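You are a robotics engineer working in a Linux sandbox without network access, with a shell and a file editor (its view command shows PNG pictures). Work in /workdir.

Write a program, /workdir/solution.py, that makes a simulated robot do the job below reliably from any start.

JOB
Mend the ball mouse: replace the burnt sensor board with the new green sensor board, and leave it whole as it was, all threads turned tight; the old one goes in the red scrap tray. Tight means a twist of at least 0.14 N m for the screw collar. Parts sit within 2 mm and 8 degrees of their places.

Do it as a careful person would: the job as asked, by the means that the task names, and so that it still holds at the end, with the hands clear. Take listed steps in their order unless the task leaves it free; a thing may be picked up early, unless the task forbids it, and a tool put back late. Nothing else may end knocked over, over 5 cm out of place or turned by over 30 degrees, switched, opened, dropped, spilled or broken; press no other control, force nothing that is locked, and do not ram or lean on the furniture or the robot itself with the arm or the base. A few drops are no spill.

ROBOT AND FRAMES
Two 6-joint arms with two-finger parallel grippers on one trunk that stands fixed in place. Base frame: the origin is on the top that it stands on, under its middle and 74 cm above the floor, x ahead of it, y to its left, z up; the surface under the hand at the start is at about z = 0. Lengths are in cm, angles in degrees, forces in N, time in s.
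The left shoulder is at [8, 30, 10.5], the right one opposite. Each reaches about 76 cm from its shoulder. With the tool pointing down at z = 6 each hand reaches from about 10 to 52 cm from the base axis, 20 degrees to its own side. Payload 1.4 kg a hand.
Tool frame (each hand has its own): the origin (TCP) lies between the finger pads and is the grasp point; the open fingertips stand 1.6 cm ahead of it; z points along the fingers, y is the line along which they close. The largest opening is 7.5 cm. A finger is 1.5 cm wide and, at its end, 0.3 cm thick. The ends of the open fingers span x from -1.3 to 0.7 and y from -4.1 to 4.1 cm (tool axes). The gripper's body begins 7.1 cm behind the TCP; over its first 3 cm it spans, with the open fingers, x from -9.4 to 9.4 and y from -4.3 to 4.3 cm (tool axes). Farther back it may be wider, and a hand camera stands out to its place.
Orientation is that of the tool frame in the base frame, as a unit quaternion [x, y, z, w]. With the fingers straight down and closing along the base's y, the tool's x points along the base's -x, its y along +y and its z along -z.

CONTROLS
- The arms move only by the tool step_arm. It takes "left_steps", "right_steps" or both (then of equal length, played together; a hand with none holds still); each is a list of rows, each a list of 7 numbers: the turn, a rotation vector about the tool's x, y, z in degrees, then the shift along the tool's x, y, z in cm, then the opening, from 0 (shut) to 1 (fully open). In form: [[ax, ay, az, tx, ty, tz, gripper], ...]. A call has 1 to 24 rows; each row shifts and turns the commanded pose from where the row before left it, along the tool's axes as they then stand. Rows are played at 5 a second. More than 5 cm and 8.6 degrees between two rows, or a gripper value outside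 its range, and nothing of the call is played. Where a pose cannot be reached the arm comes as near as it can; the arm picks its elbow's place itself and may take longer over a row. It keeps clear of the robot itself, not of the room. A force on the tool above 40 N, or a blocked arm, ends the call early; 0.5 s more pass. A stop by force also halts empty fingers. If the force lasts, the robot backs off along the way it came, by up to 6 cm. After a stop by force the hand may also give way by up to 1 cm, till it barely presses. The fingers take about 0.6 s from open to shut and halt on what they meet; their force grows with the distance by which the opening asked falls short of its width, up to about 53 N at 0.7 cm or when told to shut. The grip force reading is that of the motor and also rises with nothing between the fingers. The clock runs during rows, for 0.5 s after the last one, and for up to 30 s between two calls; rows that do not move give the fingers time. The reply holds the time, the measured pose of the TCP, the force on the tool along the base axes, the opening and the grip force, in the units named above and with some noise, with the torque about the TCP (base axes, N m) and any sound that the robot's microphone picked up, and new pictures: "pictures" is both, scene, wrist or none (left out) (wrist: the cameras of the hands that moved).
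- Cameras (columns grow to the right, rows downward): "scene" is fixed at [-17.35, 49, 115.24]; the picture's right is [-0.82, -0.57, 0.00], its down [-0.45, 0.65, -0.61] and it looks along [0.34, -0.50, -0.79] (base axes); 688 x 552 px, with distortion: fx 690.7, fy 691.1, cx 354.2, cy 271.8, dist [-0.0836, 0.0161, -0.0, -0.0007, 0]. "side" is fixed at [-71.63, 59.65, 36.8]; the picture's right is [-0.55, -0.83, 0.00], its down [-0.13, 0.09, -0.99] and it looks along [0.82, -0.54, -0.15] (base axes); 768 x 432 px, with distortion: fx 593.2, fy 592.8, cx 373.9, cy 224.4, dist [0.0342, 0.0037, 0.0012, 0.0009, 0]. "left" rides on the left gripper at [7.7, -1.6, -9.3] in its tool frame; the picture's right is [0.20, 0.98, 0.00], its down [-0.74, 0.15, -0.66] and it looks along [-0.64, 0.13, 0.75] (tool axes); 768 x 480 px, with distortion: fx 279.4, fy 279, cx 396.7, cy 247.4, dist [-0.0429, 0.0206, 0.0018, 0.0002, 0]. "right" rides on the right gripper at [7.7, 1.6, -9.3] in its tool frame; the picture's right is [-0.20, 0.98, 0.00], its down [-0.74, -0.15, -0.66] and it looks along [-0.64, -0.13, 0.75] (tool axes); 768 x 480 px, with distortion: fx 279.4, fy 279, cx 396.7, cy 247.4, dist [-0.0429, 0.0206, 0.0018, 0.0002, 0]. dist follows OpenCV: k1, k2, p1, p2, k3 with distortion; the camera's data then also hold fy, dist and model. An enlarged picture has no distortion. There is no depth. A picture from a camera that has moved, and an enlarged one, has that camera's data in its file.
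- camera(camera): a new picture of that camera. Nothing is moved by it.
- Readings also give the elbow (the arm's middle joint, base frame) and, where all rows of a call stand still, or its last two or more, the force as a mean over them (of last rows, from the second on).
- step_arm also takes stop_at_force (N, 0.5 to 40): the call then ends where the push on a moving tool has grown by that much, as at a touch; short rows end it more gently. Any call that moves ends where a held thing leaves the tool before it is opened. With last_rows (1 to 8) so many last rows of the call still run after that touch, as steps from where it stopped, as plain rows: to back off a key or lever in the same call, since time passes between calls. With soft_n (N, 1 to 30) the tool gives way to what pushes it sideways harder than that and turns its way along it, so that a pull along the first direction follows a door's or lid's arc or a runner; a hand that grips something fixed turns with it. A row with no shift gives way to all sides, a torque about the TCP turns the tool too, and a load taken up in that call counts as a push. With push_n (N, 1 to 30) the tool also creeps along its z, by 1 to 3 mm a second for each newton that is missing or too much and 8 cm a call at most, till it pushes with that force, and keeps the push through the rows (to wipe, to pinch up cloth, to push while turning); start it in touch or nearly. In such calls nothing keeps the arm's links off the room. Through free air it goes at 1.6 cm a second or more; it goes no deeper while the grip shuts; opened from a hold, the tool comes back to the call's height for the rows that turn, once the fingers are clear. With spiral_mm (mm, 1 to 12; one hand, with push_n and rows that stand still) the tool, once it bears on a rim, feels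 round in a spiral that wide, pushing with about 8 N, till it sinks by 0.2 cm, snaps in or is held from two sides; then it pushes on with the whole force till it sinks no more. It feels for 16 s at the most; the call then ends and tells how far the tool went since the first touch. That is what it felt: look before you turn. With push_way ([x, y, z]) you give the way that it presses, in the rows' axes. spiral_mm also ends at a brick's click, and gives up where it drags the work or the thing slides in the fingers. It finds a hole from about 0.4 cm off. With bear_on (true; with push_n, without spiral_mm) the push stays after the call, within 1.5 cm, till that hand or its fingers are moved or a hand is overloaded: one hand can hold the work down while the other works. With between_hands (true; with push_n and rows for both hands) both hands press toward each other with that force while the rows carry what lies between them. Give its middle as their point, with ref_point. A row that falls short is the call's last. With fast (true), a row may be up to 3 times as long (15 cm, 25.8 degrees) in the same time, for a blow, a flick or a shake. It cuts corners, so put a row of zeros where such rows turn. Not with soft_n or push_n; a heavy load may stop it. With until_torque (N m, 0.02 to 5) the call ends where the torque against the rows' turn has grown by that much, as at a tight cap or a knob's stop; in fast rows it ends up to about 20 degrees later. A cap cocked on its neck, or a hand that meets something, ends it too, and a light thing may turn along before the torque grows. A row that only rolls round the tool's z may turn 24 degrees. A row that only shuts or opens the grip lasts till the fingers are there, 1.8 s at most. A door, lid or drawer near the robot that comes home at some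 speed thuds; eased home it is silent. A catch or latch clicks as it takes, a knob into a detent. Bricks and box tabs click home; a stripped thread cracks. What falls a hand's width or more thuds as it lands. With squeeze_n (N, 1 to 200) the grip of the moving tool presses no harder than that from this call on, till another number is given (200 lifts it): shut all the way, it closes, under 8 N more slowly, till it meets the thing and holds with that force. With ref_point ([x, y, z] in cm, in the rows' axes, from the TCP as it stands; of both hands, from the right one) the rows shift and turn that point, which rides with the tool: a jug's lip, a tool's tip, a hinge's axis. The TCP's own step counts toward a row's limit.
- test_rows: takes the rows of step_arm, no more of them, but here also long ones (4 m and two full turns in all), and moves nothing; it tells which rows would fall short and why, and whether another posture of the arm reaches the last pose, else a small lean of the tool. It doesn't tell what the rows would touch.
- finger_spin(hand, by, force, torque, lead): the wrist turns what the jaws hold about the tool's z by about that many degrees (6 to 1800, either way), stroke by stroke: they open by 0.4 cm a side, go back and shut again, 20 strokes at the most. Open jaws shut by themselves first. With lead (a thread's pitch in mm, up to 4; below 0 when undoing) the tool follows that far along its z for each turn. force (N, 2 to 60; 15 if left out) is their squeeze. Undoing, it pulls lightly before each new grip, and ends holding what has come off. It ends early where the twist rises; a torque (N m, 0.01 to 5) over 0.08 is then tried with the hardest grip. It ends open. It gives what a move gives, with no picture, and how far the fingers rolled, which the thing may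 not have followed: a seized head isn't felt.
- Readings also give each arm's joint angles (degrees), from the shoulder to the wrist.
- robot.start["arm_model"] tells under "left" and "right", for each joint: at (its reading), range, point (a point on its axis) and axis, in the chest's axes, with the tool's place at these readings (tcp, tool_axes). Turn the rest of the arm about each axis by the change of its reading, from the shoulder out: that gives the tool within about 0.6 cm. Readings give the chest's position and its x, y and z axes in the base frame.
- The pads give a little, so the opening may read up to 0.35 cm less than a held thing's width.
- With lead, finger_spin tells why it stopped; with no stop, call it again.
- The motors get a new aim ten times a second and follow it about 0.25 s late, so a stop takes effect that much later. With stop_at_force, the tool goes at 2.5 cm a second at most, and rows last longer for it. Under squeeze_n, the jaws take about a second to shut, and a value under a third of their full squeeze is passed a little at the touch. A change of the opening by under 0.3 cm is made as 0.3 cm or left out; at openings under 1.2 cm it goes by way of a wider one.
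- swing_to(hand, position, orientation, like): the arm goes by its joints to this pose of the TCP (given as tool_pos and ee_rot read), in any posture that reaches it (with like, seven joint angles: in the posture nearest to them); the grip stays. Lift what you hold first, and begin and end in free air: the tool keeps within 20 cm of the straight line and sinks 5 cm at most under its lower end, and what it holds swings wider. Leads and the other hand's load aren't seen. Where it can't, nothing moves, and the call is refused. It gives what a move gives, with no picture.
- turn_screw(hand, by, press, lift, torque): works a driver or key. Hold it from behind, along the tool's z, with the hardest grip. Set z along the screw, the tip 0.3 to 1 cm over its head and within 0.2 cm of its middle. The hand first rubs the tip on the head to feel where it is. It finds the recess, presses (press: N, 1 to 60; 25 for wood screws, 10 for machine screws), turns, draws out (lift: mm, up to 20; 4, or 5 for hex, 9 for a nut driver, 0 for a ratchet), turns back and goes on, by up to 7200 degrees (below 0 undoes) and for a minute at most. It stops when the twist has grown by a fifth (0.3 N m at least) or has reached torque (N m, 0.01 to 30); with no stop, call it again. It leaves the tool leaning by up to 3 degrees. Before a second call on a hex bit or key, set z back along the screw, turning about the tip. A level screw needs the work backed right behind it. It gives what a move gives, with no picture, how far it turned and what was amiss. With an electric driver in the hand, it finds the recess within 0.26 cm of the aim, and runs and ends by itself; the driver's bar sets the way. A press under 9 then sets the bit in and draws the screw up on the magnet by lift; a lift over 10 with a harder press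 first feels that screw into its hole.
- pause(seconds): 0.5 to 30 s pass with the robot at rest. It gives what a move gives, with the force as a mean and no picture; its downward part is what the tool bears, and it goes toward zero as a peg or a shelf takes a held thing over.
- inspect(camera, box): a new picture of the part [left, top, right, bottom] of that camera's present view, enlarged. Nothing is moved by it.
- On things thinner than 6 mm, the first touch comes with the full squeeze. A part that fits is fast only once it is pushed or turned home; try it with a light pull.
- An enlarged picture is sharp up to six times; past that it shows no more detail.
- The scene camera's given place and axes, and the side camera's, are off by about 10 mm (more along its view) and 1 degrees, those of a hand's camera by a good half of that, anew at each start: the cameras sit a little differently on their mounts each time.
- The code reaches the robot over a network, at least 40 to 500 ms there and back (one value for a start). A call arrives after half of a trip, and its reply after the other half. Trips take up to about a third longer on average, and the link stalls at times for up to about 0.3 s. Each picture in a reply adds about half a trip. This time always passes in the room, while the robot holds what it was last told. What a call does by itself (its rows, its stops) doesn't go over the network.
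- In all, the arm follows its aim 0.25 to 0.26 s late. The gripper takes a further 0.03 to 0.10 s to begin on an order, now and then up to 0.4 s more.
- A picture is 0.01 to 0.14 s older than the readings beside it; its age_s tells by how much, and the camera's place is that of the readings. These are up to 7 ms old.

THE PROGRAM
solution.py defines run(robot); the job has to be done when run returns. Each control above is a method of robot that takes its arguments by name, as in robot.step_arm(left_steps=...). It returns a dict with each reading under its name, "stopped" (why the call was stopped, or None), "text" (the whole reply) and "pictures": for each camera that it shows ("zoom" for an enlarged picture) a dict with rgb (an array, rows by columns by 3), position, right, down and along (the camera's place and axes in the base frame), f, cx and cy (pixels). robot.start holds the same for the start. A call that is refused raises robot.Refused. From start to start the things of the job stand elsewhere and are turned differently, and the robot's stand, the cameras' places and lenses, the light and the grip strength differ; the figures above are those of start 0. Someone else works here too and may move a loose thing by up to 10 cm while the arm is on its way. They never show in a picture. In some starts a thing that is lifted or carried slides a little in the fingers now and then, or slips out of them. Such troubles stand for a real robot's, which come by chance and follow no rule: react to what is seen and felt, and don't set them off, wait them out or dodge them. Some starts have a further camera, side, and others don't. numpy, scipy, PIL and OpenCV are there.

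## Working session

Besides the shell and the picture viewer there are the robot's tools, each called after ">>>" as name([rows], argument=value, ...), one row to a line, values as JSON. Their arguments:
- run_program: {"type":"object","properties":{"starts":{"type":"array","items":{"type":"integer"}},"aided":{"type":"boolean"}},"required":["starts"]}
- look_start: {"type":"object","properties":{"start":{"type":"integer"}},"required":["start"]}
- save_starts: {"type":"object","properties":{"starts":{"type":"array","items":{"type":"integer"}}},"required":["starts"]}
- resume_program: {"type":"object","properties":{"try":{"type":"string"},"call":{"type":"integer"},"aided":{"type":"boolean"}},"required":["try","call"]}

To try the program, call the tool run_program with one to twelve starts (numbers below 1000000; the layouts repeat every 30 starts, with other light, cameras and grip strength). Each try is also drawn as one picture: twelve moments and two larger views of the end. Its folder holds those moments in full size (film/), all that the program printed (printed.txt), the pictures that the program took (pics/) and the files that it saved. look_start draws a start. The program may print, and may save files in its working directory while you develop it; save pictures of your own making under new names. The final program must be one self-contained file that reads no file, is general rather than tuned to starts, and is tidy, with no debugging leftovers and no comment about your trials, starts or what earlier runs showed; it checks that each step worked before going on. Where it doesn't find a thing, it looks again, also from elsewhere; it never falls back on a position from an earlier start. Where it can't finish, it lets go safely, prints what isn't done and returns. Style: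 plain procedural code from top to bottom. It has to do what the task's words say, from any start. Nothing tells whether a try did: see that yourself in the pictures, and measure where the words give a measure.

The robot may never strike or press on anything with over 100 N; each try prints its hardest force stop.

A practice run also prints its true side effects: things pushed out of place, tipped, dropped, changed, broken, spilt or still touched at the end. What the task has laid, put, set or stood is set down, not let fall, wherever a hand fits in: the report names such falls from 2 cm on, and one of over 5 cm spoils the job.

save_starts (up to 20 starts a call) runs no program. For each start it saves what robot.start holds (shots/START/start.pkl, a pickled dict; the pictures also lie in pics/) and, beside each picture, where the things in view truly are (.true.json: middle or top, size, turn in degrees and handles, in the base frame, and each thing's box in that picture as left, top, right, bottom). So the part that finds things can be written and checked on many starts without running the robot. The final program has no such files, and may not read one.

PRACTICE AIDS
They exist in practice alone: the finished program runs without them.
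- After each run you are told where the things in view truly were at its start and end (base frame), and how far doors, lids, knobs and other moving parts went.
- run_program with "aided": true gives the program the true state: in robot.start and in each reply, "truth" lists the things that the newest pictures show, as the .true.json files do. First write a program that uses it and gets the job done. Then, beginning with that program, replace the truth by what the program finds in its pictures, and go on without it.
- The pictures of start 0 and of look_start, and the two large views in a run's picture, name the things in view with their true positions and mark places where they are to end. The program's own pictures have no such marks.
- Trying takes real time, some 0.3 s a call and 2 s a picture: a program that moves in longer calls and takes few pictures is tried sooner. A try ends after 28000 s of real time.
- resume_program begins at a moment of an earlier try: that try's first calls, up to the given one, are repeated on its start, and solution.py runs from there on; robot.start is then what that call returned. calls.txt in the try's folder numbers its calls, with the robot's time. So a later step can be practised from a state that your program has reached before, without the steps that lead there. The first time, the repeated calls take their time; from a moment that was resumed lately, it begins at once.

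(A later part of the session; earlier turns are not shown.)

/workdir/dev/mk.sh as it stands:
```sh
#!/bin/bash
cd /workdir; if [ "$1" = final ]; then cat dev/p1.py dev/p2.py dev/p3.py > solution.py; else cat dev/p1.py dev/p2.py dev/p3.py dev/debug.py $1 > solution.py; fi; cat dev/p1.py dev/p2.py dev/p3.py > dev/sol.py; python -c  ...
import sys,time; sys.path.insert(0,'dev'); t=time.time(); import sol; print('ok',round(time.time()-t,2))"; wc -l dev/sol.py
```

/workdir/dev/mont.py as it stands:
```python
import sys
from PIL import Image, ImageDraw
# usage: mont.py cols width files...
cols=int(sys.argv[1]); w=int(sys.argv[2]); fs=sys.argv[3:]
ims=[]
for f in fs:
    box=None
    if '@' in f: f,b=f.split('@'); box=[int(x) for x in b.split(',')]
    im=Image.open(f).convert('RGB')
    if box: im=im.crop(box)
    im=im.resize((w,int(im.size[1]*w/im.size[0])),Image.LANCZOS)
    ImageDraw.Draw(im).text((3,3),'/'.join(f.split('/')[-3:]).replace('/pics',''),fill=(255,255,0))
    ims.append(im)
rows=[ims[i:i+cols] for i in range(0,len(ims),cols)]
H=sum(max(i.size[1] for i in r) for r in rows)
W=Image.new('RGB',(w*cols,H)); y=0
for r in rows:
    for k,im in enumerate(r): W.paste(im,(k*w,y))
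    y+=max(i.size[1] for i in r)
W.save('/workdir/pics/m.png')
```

>>> run_program(starts=[200,201,202,203,204,205,206,207,208,209,210,211])

```text
start 200: the program ran to its end; ended at 624 s after 638 calls; force stops 0; side effects: none; picture: runs/031_start200/film.png
truly, at the start (base frame, cm): green sensor board middle [31.8, 12.7, 1.6], turned -112.0 degrees; red ball middle [25.8, -4.0, 6.7], turned -90.0 degrees; screw collar middle [25.8, -4.0, 4.6], turned -90.0 degrees; red scrap tray top [24.2, -21.7, 0.4], turned -95.0 degrees; scrap tray middle [24.2, -21.7, 1.4], turned -95.0 degrees; sensor rest middle [31.8, 12.7, 0.6], turned -112.0 degrees; ball ring middle [23.8, 15.0, 0.3], turned -90.0 degrees; volume knob middle [28.8, 49.5, 0.8], turned -90.0 degrees; thumb nut middle [35.8, 53.5, 0.6], turned -90.0 degrees; leaflet middle [48.6, -0.6, 13.3], turned -90.0 degrees; mouse base middle [25.8, -4.0, 1.9], turned -90.0 degrees
truly, at the end (base frame, cm): green sensor board middle [25.8, -4.0, 3.7], turned -90.0 degrees; bearing cup middle [25.9, -4.0, 4.2], turned 120.0 degrees; red ball middle [25.9, -4.0, 6.7], turned 86.0 degrees; screw collar middle [25.8, -4.0, 4.6], turned 128.0 degrees; burnt sensor board middle [24.2, -21.8, 0.8], turned 144.0 degrees; red scrap tray top [24.2, -21.7, 0.4], turned -95.0 degrees; scrap tray middle [24.2, -21.7, 1.4], turned -95.0 degrees; ball ring middle [23.8, 15.0, 0.3], turned -90.0 degrees; volume knob middle [28.8, 49.5, 0.8], turned -90.0 degrees; sensor rest middle [31.8, 12.7, 0.6], turned -112.0 degrees; thumb nut middle [35.8, 53.5, 0.6], turned -90.0 degrees; mouse base middle [25.8, -4.0, 1.9], turned -90.0 degrees; leaflet middle [48.6, -0.6, 13.3], turned -90.0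 degrees; black ball seat middle [21.3, -74.0, 1.1], turned -94.0 degrees
done: find the parts
done: take the collar off
done: put the ball on its ring
done: take the cup off
done: take the lens off
done: put the burnt board in the tray
done: fit the green board
done: fit the lens
done: fit the cup
done: put the ball back
done: screw the collar tight

start 201: the program ran to its end; ended at 881 s after 692 calls; force stops 0; side effects: none; picture: runs/031_start201/film.png
truly, at the start (base frame, cm): green sensor board middle [35.9, 22.3, 1.6], turned -109.0 degrees; red ball middle [30.8, 1.0, 6.7], turned -90.0 degrees; screw collar middle [30.8, 1.0, 4.6], turned -90.0 degrees; red scrap tray top [38.8, -17.6, 0.4], turned -72.0 degrees; sensor rest middle [35.9, 22.3, 0.6], turned -109.0 degrees; scrap tray middle [38.8, -17.6, 1.4], turned -72.0 degrees; ball ring middle [28.8, 20.0, 0.3], turned -90.0 degrees; volume knob middle [33.8, 54.5, 0.8], turned -90.0 degrees; leaflet middle [58.1, 7.7, 13.3], turned -96.0 degrees; thumb nut middle [40.8, 58.5, 0.6], turned -90.0 degrees; mouse base middle [30.8, 1.0, 1.9], turned -90.0 degrees; black ball seat middle [26.3, -69.0, 1.1], turned -94.0 degrees
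truly, at the end (base frame, cm): green sensor board middle [30.9, 0.9, 3.7], turned -89.0 degrees; bearing cup middle [30.9, 0.9, 4.2], turned -89.0 degrees; red ball middle [30.9, 0.9, 6.7], turned 120.0 degrees; screw collar middle [30.9, 1.0, 4.6], turned 93.0 degrees; burnt sensor board middle [38.8, -17.5, 0.8], turned 108.0 degrees; red scrap tray top [38.8, -17.6, 0.4], turned -72.0 degrees; ball ring middle [28.9, 19.9, 0.3], turned -90.0 degrees; sensor rest middle [35.9, 22.3, 0.6], turned -109.0 degrees; scrap tray middle [38.8, -17.6, 1.4], turned -72.0 degrees; volume knob middle [33.8, 54.5, 0.8], turned -90.0 degrees; thumb nut middle [40.8, 58.5, 0.6], turned -90.0 degrees; mouse base middle [30.9, 1.0, 1.9], turned -89.0 degrees; black ball seat middle [26.3, -69.0, 1.1], turned -94.0 degrees; screw vial middle [16.8, -69.0, 2.0], turned -84.0 degrees; leaflet middle [58.1, 7.7, 13.3], turned -96.0 degrees
done: find the parts
done: take the collar off
done: put the ball on its ring
done: take the cup off
done: take the lens off
done: put the burnt board in the tray
done: fit the green board
done: fit the lens
done: fit the cup
done: put the ball back
done: screw the collar tight

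start 202: the program ran to its end; ended at 625 s after 668 calls; force stops 0; side effects: none; picture: runs/031_start202/film.png
truly, at the start (base frame, cm): green sensor board middle [33.8, 6.6, 1.6], turned -73.0 degrees; red ball middle [25.8, -9.0, 6.7], turned -90.0 degrees; screw collar middle [25.8, -9.0, 4.6], turned -90.0 degrees; red scrap tray top [29.2, -27.1, 0.4], turned -114.0 degrees; scrap tray middle [29.2, -27.1, 1.4], turned -114.0 degrees; volume knob middle [28.8, 44.5, 0.8], turned -90.0 degrees; leaflet middle [51.6, -5.0, 13.3], turned -98.0 degrees; mouse base middle [25.8, -9.0, 1.9], turned -90.0 degrees; thumb nut middle [35.8, 48.5, 0.6], turned -90.0 degrees; sensor rest middle [33.8, 6.6, 0.6], turned -73.0 degrees; ball ring middle [23.8, 10.0, 0.3], turned -90.0 degrees; switch plate middle [35.3, 68.5, 1.4], turned -90.0 degrees; plate rest middle [35.3, 68.5, 0.6], turned -90.0 degrees
truly, at the end (base frame, cm): green sensor board middle [25.8, -9.0, 3.7], turned -91.0 degrees; red ball middle [25.9, -9.0, 6.7], turned -90.0 degrees; screw collar middle [25.8, -9.0, 4.6], turned -53.0 degrees; burnt sensor board middle [29.2, -27.3, 0.8], turned -85.0 degrees; red scrap tray top [29.2, -27.1, 0.4], turned -114.0 degrees; scrap tray middle [29.2, -27.1, 1.4], turned -114.0 degrees; volume knob middle [28.8, 44.5, 0.8], turned -90.0 degrees; thumb nut middle [35.8, 48.5, 0.6], turned -90.0 degrees; mouse base middle [25.8, -9.0, 1.9], turned -90.0 degrees; ball ring middle [23.9, 10.1, 0.3], turned -90.0 degrees; sensor rest middle [33.8, 6.7, 0.6], turned -73.0 degrees; leaflet middle [51.6, -5.0, 13.3], turned -98.0 degrees; switch plate middle [35.3, 68.5, 1.4], turned -90.0 degrees; plate rest middle [35.3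, 68.5, 0.6], turned -90.0 degrees
done: find the parts
done: take the collar off
done: put the ball on its ring
done: take the cup off
done: take the lens off
done: put the burnt board in the tray
done: fit the green board
done: fit the lens
done: fit the cup
done: put the ball back
done: screw the collar tight

start 203: the program ran to its end; ended at 660 s after 632 calls; force stops 0; side effects: none; picture: runs/031_start203/film.png
truly, at the start (base frame, cm): green sensor board middle [38.8, 16.3, 1.6], turned -51.0 degrees; red ball middle [25.8, 1.0, 6.7], turned -90.0 degrees; screw collar middle [25.8, 1.0, 4.6], turned -90.0 degrees; red scrap tray top [27.1, -26.9, 0.4], turned -91.0 degrees; scrap tray middle [27.1, -26.9, 1.4], turned -91.0 degrees; sensor rest middle [38.8, 16.3, 0.6], turned -51.0 degrees; leaflet middle [55.9, -9.7, 13.3], turned -86.0 degrees; volume knob middle [28.8, 54.5, 0.8], turned -90.0 degrees; thumb nut middle [35.8, 58.5, 0.6], turned -90.0 degrees; mouse base middle [25.8, 1.0, 1.9], turned -90.0 degrees; black ball seat middle [21.3, -69.0, 1.1], turned -94.0 degrees
truly, at the end (base frame, cm): green sensor board middle [25.7, 1.0, 3.7], turned -90.0 degrees; yellow lens middle [25.7, 0.9, 4.0], turned -90.0 degrees; red ball middle [25.7, 1.0, 6.7], turned 90.0 degrees; screw collar middle [25.8, 1.0, 4.6], turned 179.0 degrees; burnt sensor board middle [26.9, -27.1, 0.8], turned -60.0 degrees; red scrap tray top [27.1, -26.9, 0.4], turned -91.0 degrees; scrap tray middle [27.1, -26.9, 1.4], turned -91.0 degrees; sensor rest middle [38.8, 16.3, 0.6], turned -51.0 degrees; volume knob middle [28.8, 54.5, 0.8], turned -90.0 degrees; thumb nut middle [35.8, 58.5, 0.6], turned -90.0 degrees; mouse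 base middle [25.8, 1.0, 1.9], turned -90.0 degrees; black ball seat middle [21.3, -69.0, 1.1], turned -94.0 degrees; leaflet middle [55.9, -9.7, 13.3], turned -86.0 degrees; screw vial middle [11.8, -69.0, 2.0], turned -84.0 degrees
done: find the parts
done: take the collar off
done: put the ball on its ring
done: take the cup off
done: take the lens off
done: put the burnt board in the tray
done: fit the green board
done: fit the lens
done: fit the cup
done: put the ball back
done: screw the collar tight

start 204: the program ran to its end; ended at 998 s after 846 calls; force stops 0; side effects: none; picture: runs/031_start204/film.png
truly, at the start (base frame, cm): green sensor board middle [37.3, 13.0, 1.6], turned -115.0 degrees; red ball middle [30.8, 1.0, 6.7], turned -90.0 degrees; screw collar middle [30.8, 1.0, 4.6], turned -90.0 degrees; red scrap tray top [33.1, -22.9, 0.4], turned -89.0 degrees; scrap tray middle [33.1, -22.9, 1.4], turned -89.0 degrees; ball ring middle [28.8, 20.0, 0.3], turned -90.0 degrees; sensor rest middle [37.3, 13.0, 0.6], turned -115.0 degrees; leaflet middle [56.1, 11.8, 13.3], turned -88.0 degrees; volume knob middle [33.8, 54.5, 0.8], turned -90.0 degrees; thumb nut middle [40.8, 58.5, 0.6], turned -90.0 degrees; mouse base middle [30.8, 1.0, 1.9], turned -90.0 degrees
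truly, at the end (base frame, cm): green sensor board middle [30.8, 1.0, 3.7], turned -89.0 degrees; yellow lens middle [30.9, 0.9, 4.0], turned -89.0 degrees; bearing cup middle [30.8, 1.0, 4.2], turned -17.0 degrees; red ball middle [30.8, 1.0, 6.7], turned 180.0 degrees; screw collar middle [30.8, 1.0, 4.6], turned 127.0 degrees; burnt sensor board middle [33.2, -23.0, 0.8], turned -59.0 degrees; red scrap tray top [33.1, -22.9, 0.4], turned -89.0 degrees; scrap tray middle [33.1, -22.9, 1.4], turned -89.0 degrees; ball ring middle [28.9, 20.0, 0.3], turned -90.0 degrees; sensor rest middle [37.3, 13.0, 0.6], turned -115.0 degrees; mouse base middle [30.8, 1.0, 1.9], turned -90.0 degrees; leaflet middle [56.1, 11.8, 13.3], turned -88.0 degrees; black ball seat middle [26.3, -69.0, 1.1], turned -94.0 degrees; screw vial middle [16.8, -69.0, 2.0], turned -84.0 degrees
done: find the parts
done: take the collar off
done: put the ball on its ring
done: take the cup off
done: take the lens off
done: put the burnt board in the tray
done: fit the green board
once more: the lens does not go in
done: fit the lens
once more: the cup was not where it was expected
done: fit the cup
done: put the ball back
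done: screw the collar tight

start 205: the program ran to its end; ended at 679 s after 635 calls; force stops 0; side effects: none; picture: runs/031_start205/film.png
truly, at the start (base frame, cm): green sensor board middle [36.3, 14.8, 1.6], turned -68.0 degrees; red ball middle [30.8, 1.0, 6.7], turned -90.0 degrees; screw collar middle [30.8, 1.0, 4.6], turned -90.0 degrees; red scrap tray top [33.0, -13.1, 0.4], turned -94.0 degrees; ball ring middle [28.8, 20.0, 0.3], turned -90.0 degrees; sensor rest middle [36.3, 14.8, 0.6], turned -68.0 degrees; scrap tray middle [33.0, -13.1, 1.4], turned -94.0 degrees; volume knob middle [33.8, 54.5, 0.8], turned -90.0 degrees; thumb nut middle [40.8, 58.5, 0.6], turned -90.0 degrees; mouse base middle [30.8, 1.0, 1.9], turned -90.0 degrees; leaflet middle [58.5, -2.1, 13.3], turned -79.0 degrees; black ball seat middle [26.3, -69.0, 1.1], turned -94.0 degrees
truly, at the end (base frame, cm): green sensor board middle [30.8, 1.0, 3.7], turned -90.0 degrees; bearing cup middle [30.7, 0.9, 4.2], turned -93.0 degrees; red ball middle [30.7, 0.9, 6.7], turned -89.0 degrees; screw collar middle [30.7, 0.9, 4.6], turned -42.0 degrees; burnt sensor board middle [33.0, -13.2, 0.8], turned 116.0 degrees; red scrap tray top [33.0, -13.1, 0.4], turned -94.0 degrees; ball ring middle [28.7, 20.1, 0.3], turned -90.0 degrees; scrap tray middle [33.0, -13.1, 1.4], turned -94.0 degrees; sensor rest middle [36.3, 14.8, 0.6], turned -68.0 degrees; volume knob middle [33.8, 54.5, 0.8], turned -90.0 degrees; thumb nut middle [40.8, 58.5, 0.6], turned -90.0 degrees; mouse base middle [30.7, 0.9, 1.9], turned -89.0 degrees; black ball seat middle [26.3, -69.0, 1.1], turned -94.0 degrees; screw vial middle [16.8, -69.0, 2.0], turned -84.0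 degrees
done: find the parts
done: take the collar off
done: put the ball on its ring
done: take the cup off
done: take the lens off
done: put the burnt board in the tray
done: fit the green board
done: fit the lens
done: fit the cup
done: put the ball back
done: screw the collar tight

start 206: the program ran to its end; ended at 788 s after 655 calls; force stops 0; side effects: none; picture: runs/031_start206/film.png
truly, at the start (base frame, cm): green sensor board middle [38.3, 13.7, 1.6], turned -118.0 degrees; red ball middle [30.8, 1.0, 6.7], turned -90.0 degrees; screw collar middle [30.8, 1.0, 4.6], turned -90.0 degrees; red scrap tray top [25.2, -14.9, 0.4], turned -70.0 degrees; ball ring middle [28.8, 20.0, 0.3], turned -90.0 degrees; sensor rest middle [38.3, 13.7, 0.6], turned -118.0 degrees; scrap tray middle [25.2, -14.9, 1.4], turned -70.0 degrees; volume knob middle [33.8, 54.5, 0.8], turned -90.0 degrees; leaflet middle [57.3, 7.1, 13.3], turned -79.0 degrees; thumb nut middle [40.8, 58.5, 0.6], turned -90.0 degrees; mouse base middle [30.8, 1.0, 1.9], turned -90.0 degrees; black ball seat middle [26.3, -69.0, 1.1], turned -94.0 degrees
truly, at the end (base frame, cm): green sensor board middle [30.7, 0.9, 3.7], turned -88.0 degrees; yellow lens middle [30.7, 0.9, 4.0], turned -88.0 degrees; red ball middle [30.7, 0.9, 6.7], turned -112.0 degrees; screw collar middle [30.7, 0.9, 4.6], turned 102.0 degrees; burnt sensor board middle [25.3, -14.8, 0.8], turned 109.0 degrees; red scrap tray top [25.2, -14.9, 0.4], turned -70.0 degrees; ball ring middle [28.9, 20.0, 0.3], turned -90.0 degrees; scrap tray middle [25.2, -14.9, 1.4], turned -70.0 degrees; sensor rest middle [38.3, 13.7, 0.6], turned -118.0 degrees; volume knob middle [33.8,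 54.5, 0.8], turned -90.0 degrees; thumb nut middle [40.8, 58.5, 0.6], turned -90.0 degrees; mouse base middle [30.7, 0.9, 1.9], turned -89.0 degrees; black ball seat middle [26.3, -69.0, 1.1], turned -94.0 degrees; leaflet middle [57.3, 7.1, 13.3], turned -79.0 degrees
done: find the parts
done: take the collar off
done: put the ball on its ring
done: take the cup off
done: take the lens off
done: put the burnt board in the tray
done: fit the green board
done: fit the lens
done: fit the cup
done: put the ball back
done: screw the collar tight

start 207: the program ran to its end; ended at 649 s after 723 calls; force stops 0; side effects: none; picture: runs/031_start207/film.png
truly, at the start (base frame, cm): green sensor board middle [37.2, 22.6, 1.6], turned -54.0 degrees; red ball middle [30.8, 11.0, 6.7], turned -90.0 degrees; screw collar middle [30.8, 11.0, 4.6], turned -90.0 degrees; red scrap tray top [27.6, -13.2, 0.4], turned -118.0 degrees; sensor rest middle [37.2, 22.6, 0.6], turned -54.0 degrees; ball ring middle [28.8, 30.0, 0.3], turned -90.0 degrees; mouse base middle [30.8, 11.0, 1.9], turned -90.0 degrees; scrap tray middle [27.6, -13.2, 1.4], turned -118.0 degrees; leaflet middle [56.8, 1.2, 13.3], turned -91.0 degrees; black ball seat middle [26.3, -59.0, 1.1], turned -94.0 degrees; volume knob middle [33.8, 64.5, 0.8], turned -90.0 degrees; thumb nut middle [40.8, 68.5, 0.6], turned -90.0 degrees
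truly, at the end (base frame, cm): green sensor board middle [30.8, 10.9, 3.7], turned -90.0 degrees; yellow lens middle [30.8, 10.9, 4.0], turned -90.0 degrees; red ball middle [30.7, 11.0, 6.7], turned -92.0 degrees; screw collar middle [30.8, 11.0, 4.6], turned -37.0 degrees; burnt sensor board middle [27.7, -13.4, 0.8], turned -178.0 degrees; red scrap tray top [27.6, -13.2, 0.4], turned -118.0 degrees; ball ring middle [28.7, 30.0, 0.3], turned -90.0 degrees; sensor rest middle [37.2, 22.6, 0.6], turned -54.0 degrees; scrap tray middle [27.6, -13.2, 1.4], turned -118.0 degrees; mouse base middle [30.8, 11.0, 1.9], turned -91.0 degrees; black ball seat middle [26.3, -59.0, 1.1], turned -94.0 degrees; screw vial middle [16.8, -59.0, 2.0], turned -84.0 degrees; volume knob middle [33.8, 64.5, 0.8], turned -90.0 degrees; thumb nut middle [40.8, 68.5, 0.6], turned -90.0 degrees; leaflet middle [56.8, 1.2, 13.3], turned -91.0 degrees; rubber ring middle [35.8, -74.0, 0.3], turned -90.0 degrees
done: find the parts
done: take the collar off
done: put the ball on its ring
done: take the cup off
done: take the lens off
done: put the burnt board in the tray
done: fit the green board
done: fit the lens
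done: fit the cup
done: put the ball back
done: screw the collar tight

start 208: the program ran to its end; ended at 638 s after 651 calls; force stops 0; side effects: none; picture: runs/031_start208/film.png
truly, at the start (base frame, cm): green sensor board middle [38.6, 19.3, 1.6], turned -110.0 degrees; red ball middle [30.8, 1.0, 6.7], turned -90.0 degrees; screw collar middle [30.8, 1.0, 4.6], turned -90.0 degrees; red scrap tray top [26.5, -21.5, 0.4], turned -114.0 degrees; sensor rest middle [38.6, 19.3, 0.6], turned -110.0 degrees; ball ring middle [28.8, 20.0, 0.3], turned -90.0 degrees; scrap tray middle [26.5, -21.5, 1.4], turned -114.0 degrees; volume knob middle [33.8, 54.5, 0.8], turned -90.0 degrees; leaflet middle [58.9, -6.3, 13.3], turned -82.0 degrees; thumb nut middle [40.8, 58.5, 0.6], turned -90.0 degrees; mouse base middle [30.8, 1.0, 1.9], turned -90.0 degrees; black ball seat middle [26.3, -69.0, 1.1], turned -94.0 degrees
truly, at the end (base frame, cm): green sensor board middle [30.1, 0.4, 3.7], turned -85.0 degrees; bearing cup middle [30.1, 0.4, 4.2], turned -86.0 degrees; red ball middle [30.1, 0.4, 6.7], turned -56.0 degrees; screw collar middle [30.2, 0.4, 4.6], turned -53.0 degrees; burnt sensor board middle [26.6, -21.5, 0.8], turned 96.0 degrees; red scrap tray top [26.5, -21.5, 0.4], turned -114.0 degrees; scrap tray middle [26.5, -21.5, 1.4], turned -114.0 degrees; ball ring middle [28.8, 19.9, 0.3], turned -90.0 degrees; sensor rest middle [38.6, 19.3, 0.6], turned -110.0 degrees; volume knob middle [33.8, 54.5, 0.8], turned -90.0 degrees; thumb nut middle [40.8, 58.5, 0.6], turned -90.0 degrees; mouse base middle [30.2, 0.4, 1.9], turned -85.0 degrees; black ball seat middle [26.3, -69.0, 1.1], turned -94.0 degrees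; screw vial middle [16.8, -69.0, 2.0], turned -84.0 degrees; leaflet middle [58.9, -6.3, 13.3], turned -82.0 degrees
done: find the parts
done: take the collar off
done: put the ball on its ring
done: take the cup off
done: take the lens off
done: put the burnt board in the tray
done: fit the green board
done: fit the lens
done: fit the cup
done: put the ball back
done: screw the collar tight

start 209: the program ran to its end; ended at 752 s after 650 calls; force stops 0; side effects: none; picture: runs/031_start209/film.png
truly, at the start (base frame, cm): green sensor board middle [35.4, 24.3, 1.6], turned -86.0 degrees; red ball middle [30.8, 1.0, 6.7], turned -90.0 degrees; screw collar middle [30.8, 1.0, 4.6], turned -90.0 degrees; red scrap tray top [25.2, -23.0, 0.4], turned -56.0 degrees; sensor rest middle [35.4, 24.3, 0.6], turned -86.0 degrees; ball ring middle [28.8, 20.0, 0.3], turned -90.0 degrees; scrap tray middle [25.2, -23.0, 1.4], turned -56.0 degrees; leaflet middle [59.0, -11.0, 13.3], turned -79.0 degrees; volume knob middle [33.8, 54.5, 0.8], turned -90.0 degrees; thumb nut middle [40.8, 58.5, 0.6], turned -90.0 degrees; mouse base middle [30.8, 1.0, 1.9], turned -90.0 degrees; black ball seat middle [26.3, -69.0, 1.1], turned -94.0 degrees
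truly, at the end (base frame, cm): green sensor board middle [30.6, 0.9, 3.7], turned -87.0 degrees; yellow lens middle [30.6, 0.9, 4.0], turned -88.0 degrees; bearing cup middle [30.6, 0.8, 4.2], turned 63.0 degrees; red ball middle [30.6, 0.8, 6.7], turned 123.0 degrees; screw collar middle [30.6, 0.8, 4.6], turned -54.0 degrees; burnt sensor board middle [25.4, -23.1, 0.8], turned -57.0 degrees; red scrap tray top [25.2, -23.0, 0.4], turned -57.0 degrees; scrap tray middle [25.2, -23.0, 1.4], turned -57.0 degrees; ball ring middle [28.9, 20.0, 0.3], turned -90.0 degrees; sensor rest middle [35.4, 24.3, 0.6], turned -86.0 degrees; volume knob middle [33.8, 54.5, 0.8], turned -90.0 degrees; thumb nut middle [40.8, 58.5, 0.6], turned -90.0 degrees; mouse base middle [30.6, 0.8, 1.9], turned -88.0 degrees; black ball seat middle [26.3, -69.0, 1.1], turned -94.0 degrees; screw vial middle [16.8, -69.0, 2.0], turned -84.0 degrees; leaflet middle [59.0, -11.0, 13.3], turned -79.0 degrees
done: find the parts
done: take the collar off
done: put the ball on its ring
done: take the cup off
done: take the lens off
done: put the burnt board in the tray
done: fit the green board
done: fit the lens
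done: fit the cup
done: put the ball back
done: screw the collar tight

start 210: the program ran to its end; ended at 693 s after 621 calls; force stops 0; side effects: none; picture: runs/031_start210/film.png
truly, at the start (base frame, cm): green sensor board middle [27.1, 2.6, 1.6], turned -79.0 degrees; red ball middle [30.8, -9.0, 6.7], turned -90.0 degrees; screw collar middle [30.8, -9.0, 4.6], turned -90.0 degrees; red scrap tray top [32.6, -35.5, 0.4], turned -61.0 degrees; scrap tray middle [32.6, -35.5, 1.4], turned -61.0 degrees; volume knob middle [33.8, 44.5, 0.8], turned -90.0 degrees; thumb nut middle [40.8, 48.5, 0.6], turned -90.0 degrees; ball ring middle [28.8, 10.0, 0.3], turned -90.0 degrees; mouse base middle [30.8, -9.0, 1.9], turned -90.0 degrees; leaflet middle [58.9, -6.1, 13.3], turned -79.0 degrees; sensor rest middle [27.1, 2.6, 0.6], turned -79.0 degrees; switch plate middle [40.3, 68.5, 1.4], turned -90.0 degrees; plate rest middle [40.3, 68.5, 0.6], turned -90.0 degrees
truly, at the end (base frame, cm): green sensor board middle [30.9, -9.0, 3.7], turned -91.0 degrees; red ball middle [30.9, -9.1, 6.7], turned 89.0 degrees; screw collar middle [30.9, -9.1, 4.6], turned -52.0 degrees; burnt sensor board middle [32.7, -35.5, 0.8], turned -91.0 degrees; red scrap tray top [32.6, -35.5, 0.4], turned -61.0 degrees; scrap tray middle [32.6, -35.5, 1.4], turned -61.0 degrees; volume knob middle [33.8, 44.5, 0.8], turned -90.0 degrees; thumb nut middle [40.8, 48.5, 0.6], turned -90.0 degrees; mouse base middle [30.9, -9.1, 1.9], turned -90.0 degrees; ball ring middle [28.8, 10.0, 0.3], turned -90.0 degrees; sensor rest middle [27.1, 2.6, 0.6], turned -79.0 degrees; switch plate middle [40.3, 68.5, 1.4], turned -90.0 degrees; plate rest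 middle [40.3, 68.5, 0.6], turned -90.0 degrees; leaflet middle [58.9, -6.1, 13.3], turned -79.0 degrees
done: find the parts
once more: the mouse was not where it was expected
done: take the collar off
done: put the ball on its ring
done: take the cup off
done: take the lens off
done: put the burnt board in the tray
done: fit the green board
done: fit the lens
done: fit the cup
done: put the ball back
done: screw the collar tight

start 211: the program ran to its end; ended at 792 s after 627 calls; force stops 0; side effects: none; picture: runs/031_start211/film.png
truly, at the start (base frame, cm): green sensor board middle [32.6, 15.3, 1.6], turned -68.0 degrees; red ball middle [25.8, -4.0, 6.7], turned -90.0 degrees; screw collar middle [25.8, -4.0, 4.6], turned -90.0 degrees; red scrap tray top [23.2, -20.2, 0.4], turned -112.0 degrees; sensor rest middle [32.6, 15.3, 0.6], turned -68.0 degrees; scrap tray middle [23.2, -20.2, 1.4], turned -112.0 degrees; ball ring middle [23.8, 15.0, 0.3], turned -90.0 degrees; volume knob middle [28.8, 49.5, 0.8], turned -90.0 degrees; thumb nut middle [35.8, 53.5, 0.6], turned -90.0 degrees; mouse base middle [25.8, -4.0, 1.9], turned -90.0 degrees; leaflet middle [54.6, -1.4, 13.3], turned -80.0 degrees
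truly, at the end (base frame, cm): green sensor board middle [25.8, -4.0, 3.7], turned -90.0 degrees; yellow lens middle [25.8, -4.1, 4.0], turned -89.0 degrees; bearing cup middle [25.9, -4.0, 4.2], turned -94.0 degrees; red ball middle [25.9, -4.0, 6.7], turned 57.0 degrees; screw collar middle [25.8, -4.0, 4.6], turned -51.0 degrees; burnt sensor board middle [23.2, -20.4, 0.8], turned -52.0 degrees; red scrap tray top [23.2, -20.2, 0.4], turned -112.0 degrees; scrap tray middle [23.2, -20.2, 1.4], turned -112.0 degrees; volume knob middle [28.8, 49.5, 0.8], turned -90.0 degrees; ball ring middle [23.9, 15.0, 0.3], turned -90.0 degrees; sensor rest middle [32.6, 15.3, 0.6], turned -68.0 degrees; thumb nut middle [35.8, 53.5, 0.6], turned -90.0 degrees; mouse base middle [25.8, -4.0, 1.9], turned -90.0 degrees; leaflet middle [54.6, -1.4, 13.3], turned -80.0 degrees; black ball seat middle [21.3, -74.0, 1.1], turned -94.0 degrees; switch plate middle [35.3, 73.5, 1.4], turned -90.0 degrees
done: find the parts
done: take the collar off
done: put the ball on its ring
done: take the cup off
done: take the lens off
done: put the burnt board in the tray
done: fit the green board
done: fit the lens
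done: fit the cup
done: put the ball back
done: screw the collar tight
```

```bash
cd /workdir && cp solution.py dev/final_031.py; ls runs/031_start210 runs/031_start210/pics | head -30 | xargs; sed -n '20,48p' runs/031_start210/calls.txt | xargs; cat dev/replay.py | head -30
```

```text
runs/031_start210: calls.txt film film.png pics printed.txt solution.py runs/031_start210/pics: 000_left.json 000_left.png 000_right.json 000_right.png 000_scene.json 000_scene.png 000_side.json 000_side.png 001_zoom.json 001_zoom.png 003_zoom.json 003_zoom.png 007_zoom.json 007_zoom.png 008_right.json 008_right.png 009_zoom.json 009_zoom.png 010_zoom.json 010_zoom.png 011_zoom.json
20 22.3 s camera 21 22.6 s inspect 22 25.5 s step_arm 23 25.7 s inspect 24 26.1 s camera 25 26.5 s inspect 26 28.1 s step_arm 27 31.6 s step_arm 28 34.1 s step_arm 29 34.4 s inspect 30 35.4 s inspect 31 37.5 s step_arm 32 37.7 s camera 33 38.1 s inspect 34 40.5 s step_arm 35 41.9 s step_arm 36 42.1 s inspect 37 43.9 s step_arm 38 44.1 s inspect 39 44.5 s inspect 40 46.3 s step_arm 41 46.5 s inspect 42 47.6 s step_arm 43 48.7 s step_arm 44 49.6 s step_arm 45 50.5 s step_arm 46 50.7 s inspect 47 51.1 s inspect 48 53.0 s step_arm
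from load import *
import sol as S, re, os
def mouse_sights(run):
    """every mouse sight of a run with its context rebuilt"""
    F=load(run); d=glob.glob('/workdir/runs/%s*/'%run)[0]
    holds=None; ctx={}
    for l in open(d+'dbg.txt'):
        n=int(re.match(r'\[(\d+)',l)[1]) if l.startswith('[') else None
        m=re.match(r'\[\d+ \d+s\] held ([a-z ]+) (True|False)',l)
        if m: holds=m[1]
        if '] let go' in l: holds=None
        m=re.match(r'\[\d+ \d+s\] sight (\w+) mouse ([\d.]+) (True|False)',l)
        if m: ctx[n]=(m[1],float(m[2]),holds)
    out=[]; held=None; seen=set()
    for f in F:
        if f['name']!='mouse':
            if f['name'] in S.BODIES and f['q']>.5: held=(f['name'],f['T1'])
            continue
        if f['n'] in seen or f['n'] not in ctx or 'mouse' not in f['places']: continue
        seen.add(f['n']); hand,span,holds=ctx[f['n']]
        M=f['places']['mouse']; eye=M@S.inverse(f['T0'])
        stack={n:S.inverse(M)@T for n,T in f['places'].items() if n in S.BODIES and n!=holds and np.hypot(*(S.inverse(M)@T)[:2,3])<1}
        scr=list(f['screens'])
        for n,T in f['places'].items():
            if n in S.BODIES and n not in stack and n!=holds: scr+=[(p,S.inverse(eye)@T,-.03) for p in S.BODIES[n]]
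        if holds and held and held[0]==holds: scr+=[(p,held[1],.12) for p in S.BODIES[holds]]
        out.append(dict(f,hand=hand,span=span,holds=holds,eye=eye,stack=stack,scr=scr,run=run))
    return out
def ang(a,b): return np.degrees(np.arccos(np.clip(a@b,-1,1)))
```

View /workdir/runs/031_start204/film.png

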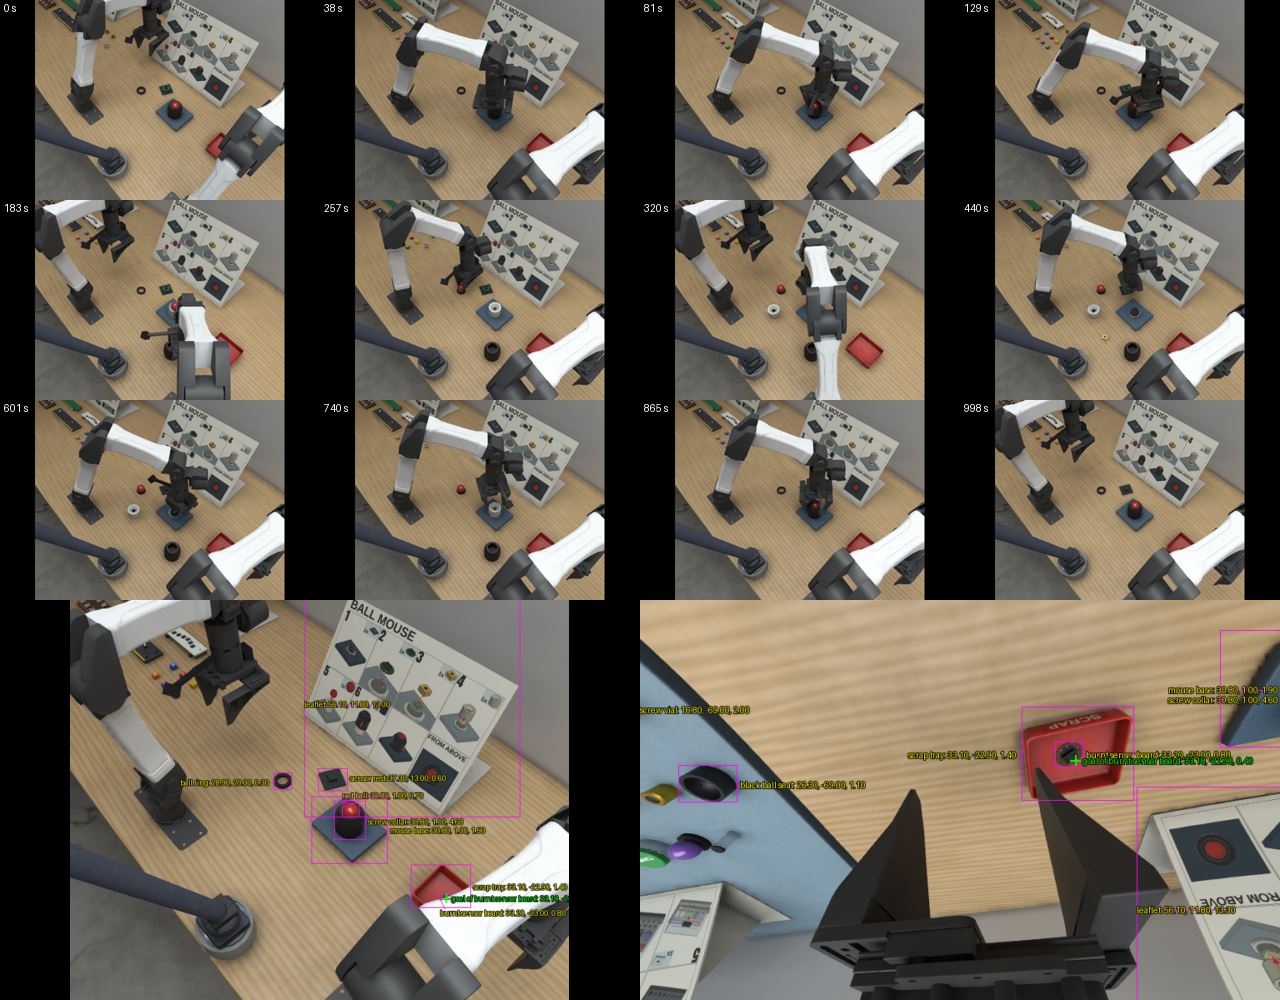

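```bash
cd /workdir && dev/mk.sh; python dev/mont.py 3 400 runs/031_start210/pics/029_zoom.png runs/031_start210/pics/030_zoom.png runs/031_start210/pics/033_zoom.png
```

```text
ok 0.35
1388 dev/sol.pyTraceback (most recent call last):
  File "/workdir/dev/mont.py", line 9, in <module>
    im=Image.open(f).convert('RGB')
       ~~~~~~~~~~^^^
    fp = builtins.open(filename, "rb")
FileNotFoundError: [Errno 2] No such file or directory: 'runs/031_start210/pics/030_zoom.png'
```

>>> run_program(starts=[204,210])

```text
start 204: the program ran to its end; ended at 854 s after 672 calls; force stops 0; side effects: none; picture: runs/032_start204/film.png
truly, at the start (base frame, cm): green sensor board middle [37.3, 13.0, 1.6], turned -115.0 degrees; red ball middle [30.8, 1.0, 6.7], turned -90.0 degrees; screw collar middle [30.8, 1.0, 4.6], turned -90.0 degrees; red scrap tray top [33.1, -22.9, 0.4], turned -89.0 degrees; scrap tray middle [33.1, -22.9, 1.4], turned -89.0 degrees; ball ring middle [28.8, 20.0, 0.3], turned -90.0 degrees; sensor rest middle [37.3, 13.0, 0.6], turned -115.0 degrees; leaflet middle [56.1, 11.8, 13.3], turned -88.0 degrees; volume knob middle [33.8, 54.5, 0.8], turned -90.0 degrees; thumb nut middle [40.8, 58.5, 0.6], turned -90.0 degrees; mouse base middle [30.8, 1.0, 1.9], turned -90.0 degrees
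truly, at the end (base frame, cm): green sensor board middle [30.7, 0.9, 3.7], turned -87.0 degrees; yellow lens middle [30.7, 0.9, 4.0], turned -87.0 degrees; bearing cup middle [30.7, 1.0, 4.2], turned 62.0 degrees; red ball middle [30.7, 1.0, 6.7], turned 124.0 degrees; screw collar middle [30.7, 0.9, 4.6], turned -53.0 degrees; burnt sensor board middle [33.3, -23.1, 0.8], turned -59.0 degrees; red scrap tray top [33.1, -22.9, 0.4], turned -89.0 degrees; scrap tray middle [33.1, -22.9, 1.4], turned -89.0 degrees; ball ring middle [28.7, 20.1, 0.3], turned -90.0 degrees; sensor rest middle [37.3, 13.0, 0.6], turned -115.0 degrees; mouse base middle [30.7, 0.9, 1.9], turned -88.0 degrees; leaflet middle [56.1, 11.8, 13.3], turned -88.0 degrees; black ball seat middle [26.3, -69.0, 1.1], turned -94.0 degrees; screw vial middle [16.8, -69.0, 2.0], turned -84.0 degrees
real time 986 cpu 54

start 210: the program ran to its end; ended at 698 s after 620 calls; force stops 0; side effects: none; picture: runs/032_start210/film.png
truly, at the start (base frame, cm): green sensor board middle [27.1, 2.6, 1.6], turned -79.0 degrees; red ball middle [30.8, -9.0, 6.7], turned -90.0 degrees; screw collar middle [30.8, -9.0, 4.6], turned -90.0 degrees; red scrap tray top [32.6, -35.5, 0.4], turned -61.0 degrees; scrap tray middle [32.6, -35.5, 1.4], turned -61.0 degrees; volume knob middle [33.8, 44.5, 0.8], turned -90.0 degrees; thumb nut middle [40.8, 48.5, 0.6], turned -90.0 degrees; ball ring middle [28.8, 10.0, 0.3], turned -90.0 degrees; mouse base middle [30.8, -9.0, 1.9], turned -90.0 degrees; leaflet middle [58.9, -6.1, 13.3], turned -79.0 degrees; sensor rest middle [27.1, 2.6, 0.6], turned -79.0 degrees; switch plate middle [40.3, 68.5, 1.4], turned -90.0 degrees;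 plate rest middle [40.3, 68.5, 0.6], turned -90.0 degrees
truly, at the end (base frame, cm): green sensor board middle [31.0, -9.1, 3.7], turned -92.0 degrees; red ball middle [30.9, -9.1, 6.7], turned 86.0 degrees; screw collar middle [30.9, -9.2, 4.6], turned -51.0 degrees; burnt sensor board middle [32.6, -35.9, 0.8], turned 180.0 degrees; red scrap tray top [32.6, -35.5, 0.4], turned -61.0 degrees; scrap tray middle [32.6, -35.5, 1.4], turned -61.0 degrees; volume knob middle [33.8, 44.5, 0.8], turned -90.0 degrees; thumb nut middle [40.8, 48.5, 0.6], turned -90.0 degrees; mouse base middle [30.9, -9.2, 1.9], turned -92.0 degrees; ball ring middle [28.8, 10.0, 0.3], turned -90.0 degrees; sensor rest middle [27.1, 2.6, 0.6], turned -79.0 degrees; switch plate middle [40.3, 68.5, 1.4], turned -90.0 degrees; plate rest middle [40.3, 68.5, 0.6], turned -90.0 degrees; leaflet middle [58.9, -6.1, 13.3], turned -79.0 degrees
once more: the mouse was not where it was expected
real time 912 cpu 56
```

View /workdir/pics/m.png

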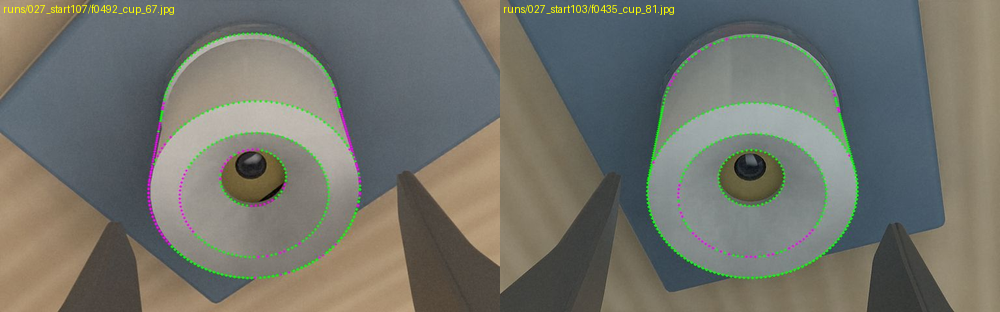

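```bash
cd /workdir && ls dev runs | head -100 && grep -n "once more" runs/032_start210/dbg.txt runs/032_start210/printed.txt | head; wc -l runs/032_start210/dbg.txt
```

```text
dev:
after.sh
bestf.sh
bundle.py
bundle2.py
col.sh
ctl0.py
debug.py
dims.py
dims2.py
e1.py
e2.py
e3.py
e4.py
e5.py
e6.py
final_031.py
g12.pkl
kin0.py
ld.py
lib0.py
load.py
mk.sh
mont.py
o12.pkl
p1.py
p2.py
p3.py
p3_v1.py
replay.py
righting
sol.py
sol_old.py
sum.sh
t1.py
t10.py
t2.py
t20.py
t21.py
t22.py
t23.py
t24.py
t25.py
t26.py
t27.py
t28.py
t29.py
t3.py
t4.py
t5.py
t6.py
t7.py
t8.py
t9.py
v12.pkl
vis0.py
vk.py
x1.py
x2.py
x3.py
x4.py
x5.py

runs:
003_start23
004_start4
005_start4
006_start23
007_start20
008_start17
009_start23
010_start23
011_start23
012_start23
013_start23
013_start4
014_start23
015_start23
016_start23
017_start30
017_start34
017_start41
017_start50
018_start34
019_start34
020_start31
020_start32
020_start33
020_start35
020_start36
020_start37
020_start38
020_start39
020_start40
020_start42
020_start43
020_start44
021_start45
021_start46
021_start47
runs/032_start210/dbg.txt:28:[33 40s] PRINT once more: the mouse was not where it was expected
runs/032_start210/printed.txt:1:once more: the mouse was not where it was expected
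441 runs/032_start210/dbg.txt
```

```bash
cd /workdir && cat dev/mk.sh && cat dev/debug.py
```

```text
#!/bin/bash
cd /workdir; if [ "$1" = final ]; then cat dev/p1.py dev/p2.py dev/p3.py > solution.py; else cat dev/p1.py dev/p2.py dev/p3.py dev/debug.py $1 > solution.py; fi; cat dev/p1.py dev/p2.py dev/p3.py > dev/sol.py; python -c "
import sys,time; sys.path.insert(0,'dev'); t=time.time(); import sol; print('ok',round(time.time()-t,2))"; wc -l dev/sol.py


# ======== development wrapper (never part of the final file)
import pickle as _pk, traceback as _tb, time as _tm
np.set_printoptions(precision=2, suppress=True, linewidth=200)
_D = dict(n=0, pic=0, log=open('dbg.txt', 'w'), fits=[])
def _p(*a):
    print('[%d %.0fs]' % (_D['n'], ROOM['readings'].get('time', 0)), *a, file=_D['log'], flush=True)
class _Robot:
    def __init__(s, r): s.r = r; s.start = r.start; s.Refused = r.Refused
    def __getattr__(s, k):
        f = getattr(s.r, k)
        def g(**kw):
            _D['n'] += 1; r = f(**kw)
            if r.get('stopped'): _p('STOPPED', r['stopped'])
            ex = [l for l in r['text'].split('\n') if l and not l.startswith(('left', 'right', 'chest', 'time'))]
            if k == 'step_arm' and ex: _p('TEXT', ex)
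            return r
        return g
_measure = measure
def measure(picture, thing, T, screens, span, yaws, spread):
    T1, q = _measure(picture, thing, T, screens, span, yaws, spread)
    name = next((n for n, t in THINGS.items() if t['edges'][0] is thing['edges'][0] and t['colour'] == thing['colour']), 'fingers')
    _D['fits'].append((_D['n'], name, T, T1, q, {k: v for k, v in picture.items() if k not in ('rgb', 'soft')}, [(at, m, solid.astype(np.float16)) for solid, at, m in screens[:4]], {n: T.copy() for n, T in PLACES.items()}))
    _D['q'] = max(q, _D['q']) if _D.get('qn') == _D['n'] else q; _D['qn'] = _D['n']
    try:
        P, N, W = edge_points(picture, thing, T1, screens); uv = project(picture, apply(T1, P)); off, g = nearest_edges(picture, uv, N, W, 3)
        im = (255 * (picture['rgb'] / 255.) ** .7).astype(np.uint8)
        for u, ok in zip(uv, (np.abs(off) < 1.5) & (g > .026)):
            cv2.circle(im, tuple((u * 16).round().astype(int)), 20, (0, 255, 0) if ok else (255, 0, 255), -1, cv2.LINE_AA, 4)
        cv2.imwrite('f%04d_%s_%02d.jpg' % (_D['n'], name.split()[0], q * 99), im[..., ::-1], [cv2.IMWRITE_JPEG_QUALITY, 80])
    except Exception: pass
    return T1, q
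def _pz(T): return '%s yaw %.1f lean %.1f' % (T[:3, 3], heading(T[:, 0]), lean(T))
def _wrap(name, after):
    f = globals()[name]
    def g(*a, **k):
        r = f(*a, **k); after(r, *a, **k); return r
    globals()[name] = g
_wrap('sight', lambda r, h, n, span=.4, guess=None: _p('sight', h, n, span, r, 'q %.2f' % _D.get('q', 0), (_pz(STACK[n]) + ' in mouse' if n in STACK else _pz(PLACES[n])) if r else ''))
_wrap('sight_held', lambda r, h: _p('held', ARMS[h]['holds'], r, 'q %.2f' % _D['q'], ARMS[h]['grasp'][:3, 3], 'up', ARMS[h]['grasp'][:2, 2] * 57.3, 'gap', reading(h, 'finger_gap')))
_wrap('calibrate', lambda r, h: _p('calibrate', h, 'q %.2f' % _D['q'], ARMS[h]['mount'][:3, 3], ARMS[h]['read mount'][:3, 3]))
_wrap('choose_grasp', lambda r, n, w: _p('GRASP', n, w, r[0], 'tilt %.0f' % (180 - lean(r[1])), 'yaw %.0f' % heading(-(PLACES[n] @ inverse(r[1]))[:3, 0])))
_wrap('held_offset', lambda r, h, b: _p('  offset', r, 'F', reading(h, 'force')))
_wrap('let_go', lambda r, h: _p('let go', _pz(tool(h) @ ARMS[h]['grasp'])))
_wrap('straddle_collar', lambda r, h, y: _p('COLLAR %.3f yaw %.0f mouse yaw %.1f' % (collar_height(), y, heading(PLACES['mouse'][:, 0]))))
_wrap('tighten', lambda r, h, l, t: _p('TIGHTEN', r, 'limit %.2f' % t, 'yaw %.1f' % tool_yaw(h), reading(h, 'ft_torque')))
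_wrap('roll_to', lambda r, h, y, **k: k and _p('rolled', r, 'to %.1f' % tool_yaw(h), reading(h, 'ft_torque'), reading(h, 'force')))
_wrap('collar_sweep', lambda r: _p('sweep', r))
_wrap('search', lambda r, h, n: _p('SEARCHED', n, _pz(PLACES[n]), n in STACK))
_wrap('touch_down', lambda r, h, f: _p('touched', _pz(tool(h) @ ARMS[h]['grasp']), 'F', reading(h, 'force')))
_wrap('travel', lambda r, h, g: _p('travel', h, tool(h)[:3, 3], 'goal', g[:3, 3]))
_wrap('shut_hand', lambda r, h, s: _p('shut', reading(h, 'finger_gap'), reading(h, 'gripper_force'), 'F', reading(h, 'force')))
def _map():
    im = np.zeros((50, 105, 3), np.uint8); im[ROOM['seen'].reshape(50, 105)] = (0, 0, 255); im[ROOM['bare'].reshape(50, 105)] = (120, 170, 200)
    im = cv2.resize(im, None, fx=6, fy=6, interpolation=cv2.INTER_NEAREST)
    for x, y, r, t in columns(): cv2.circle(im, (int((y + 52.5) * 6), int((x - 7.5) * 6)), int(r * 6), (255, 255, 255), 1)
    cv2.imwrite('map%04d.png' % _D['n'], im[::-1, ::-1])
def _snap(tag):
    _pk.dump((ARMS, PLACES, STACK, {k: v for k, v in ROOM.items() if k in ('seen', 'bare', 'stands', 'foreign')}), open('state%04d_%s.pkl' % (_D['n'], tag.replace(' ', '')), 'wb'))
_wrap('survey', lambda r: (_map(), _p('errors', *[a['errors'] for a in ARMS.values()])))
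_wrap('transfer', lambda r, n, w: (_p('DONE', n, w), _snap(n + '_' + w)))
_print = print
def print(*a, **k):
    if 'file' not in k: _p('PRINT', *a)
    if 'file' in k or not str(a[0]).startswith('done'): _print(*a, **k)
_run = run
def run(robot):
    t = _tm.time()
    try: _run(_Robot(robot))
    except Exception: print(_tb.format_exc()[-900:])
    _map(); _p('errors', *[a['errors'] for a in ARMS.values()]); print('real time %.0f cpu %.0f' % (_tm.time() - t, _tm.process_time()))
    _pk.dump(_D['fits'], open('fits.pkl', 'wb'))
```

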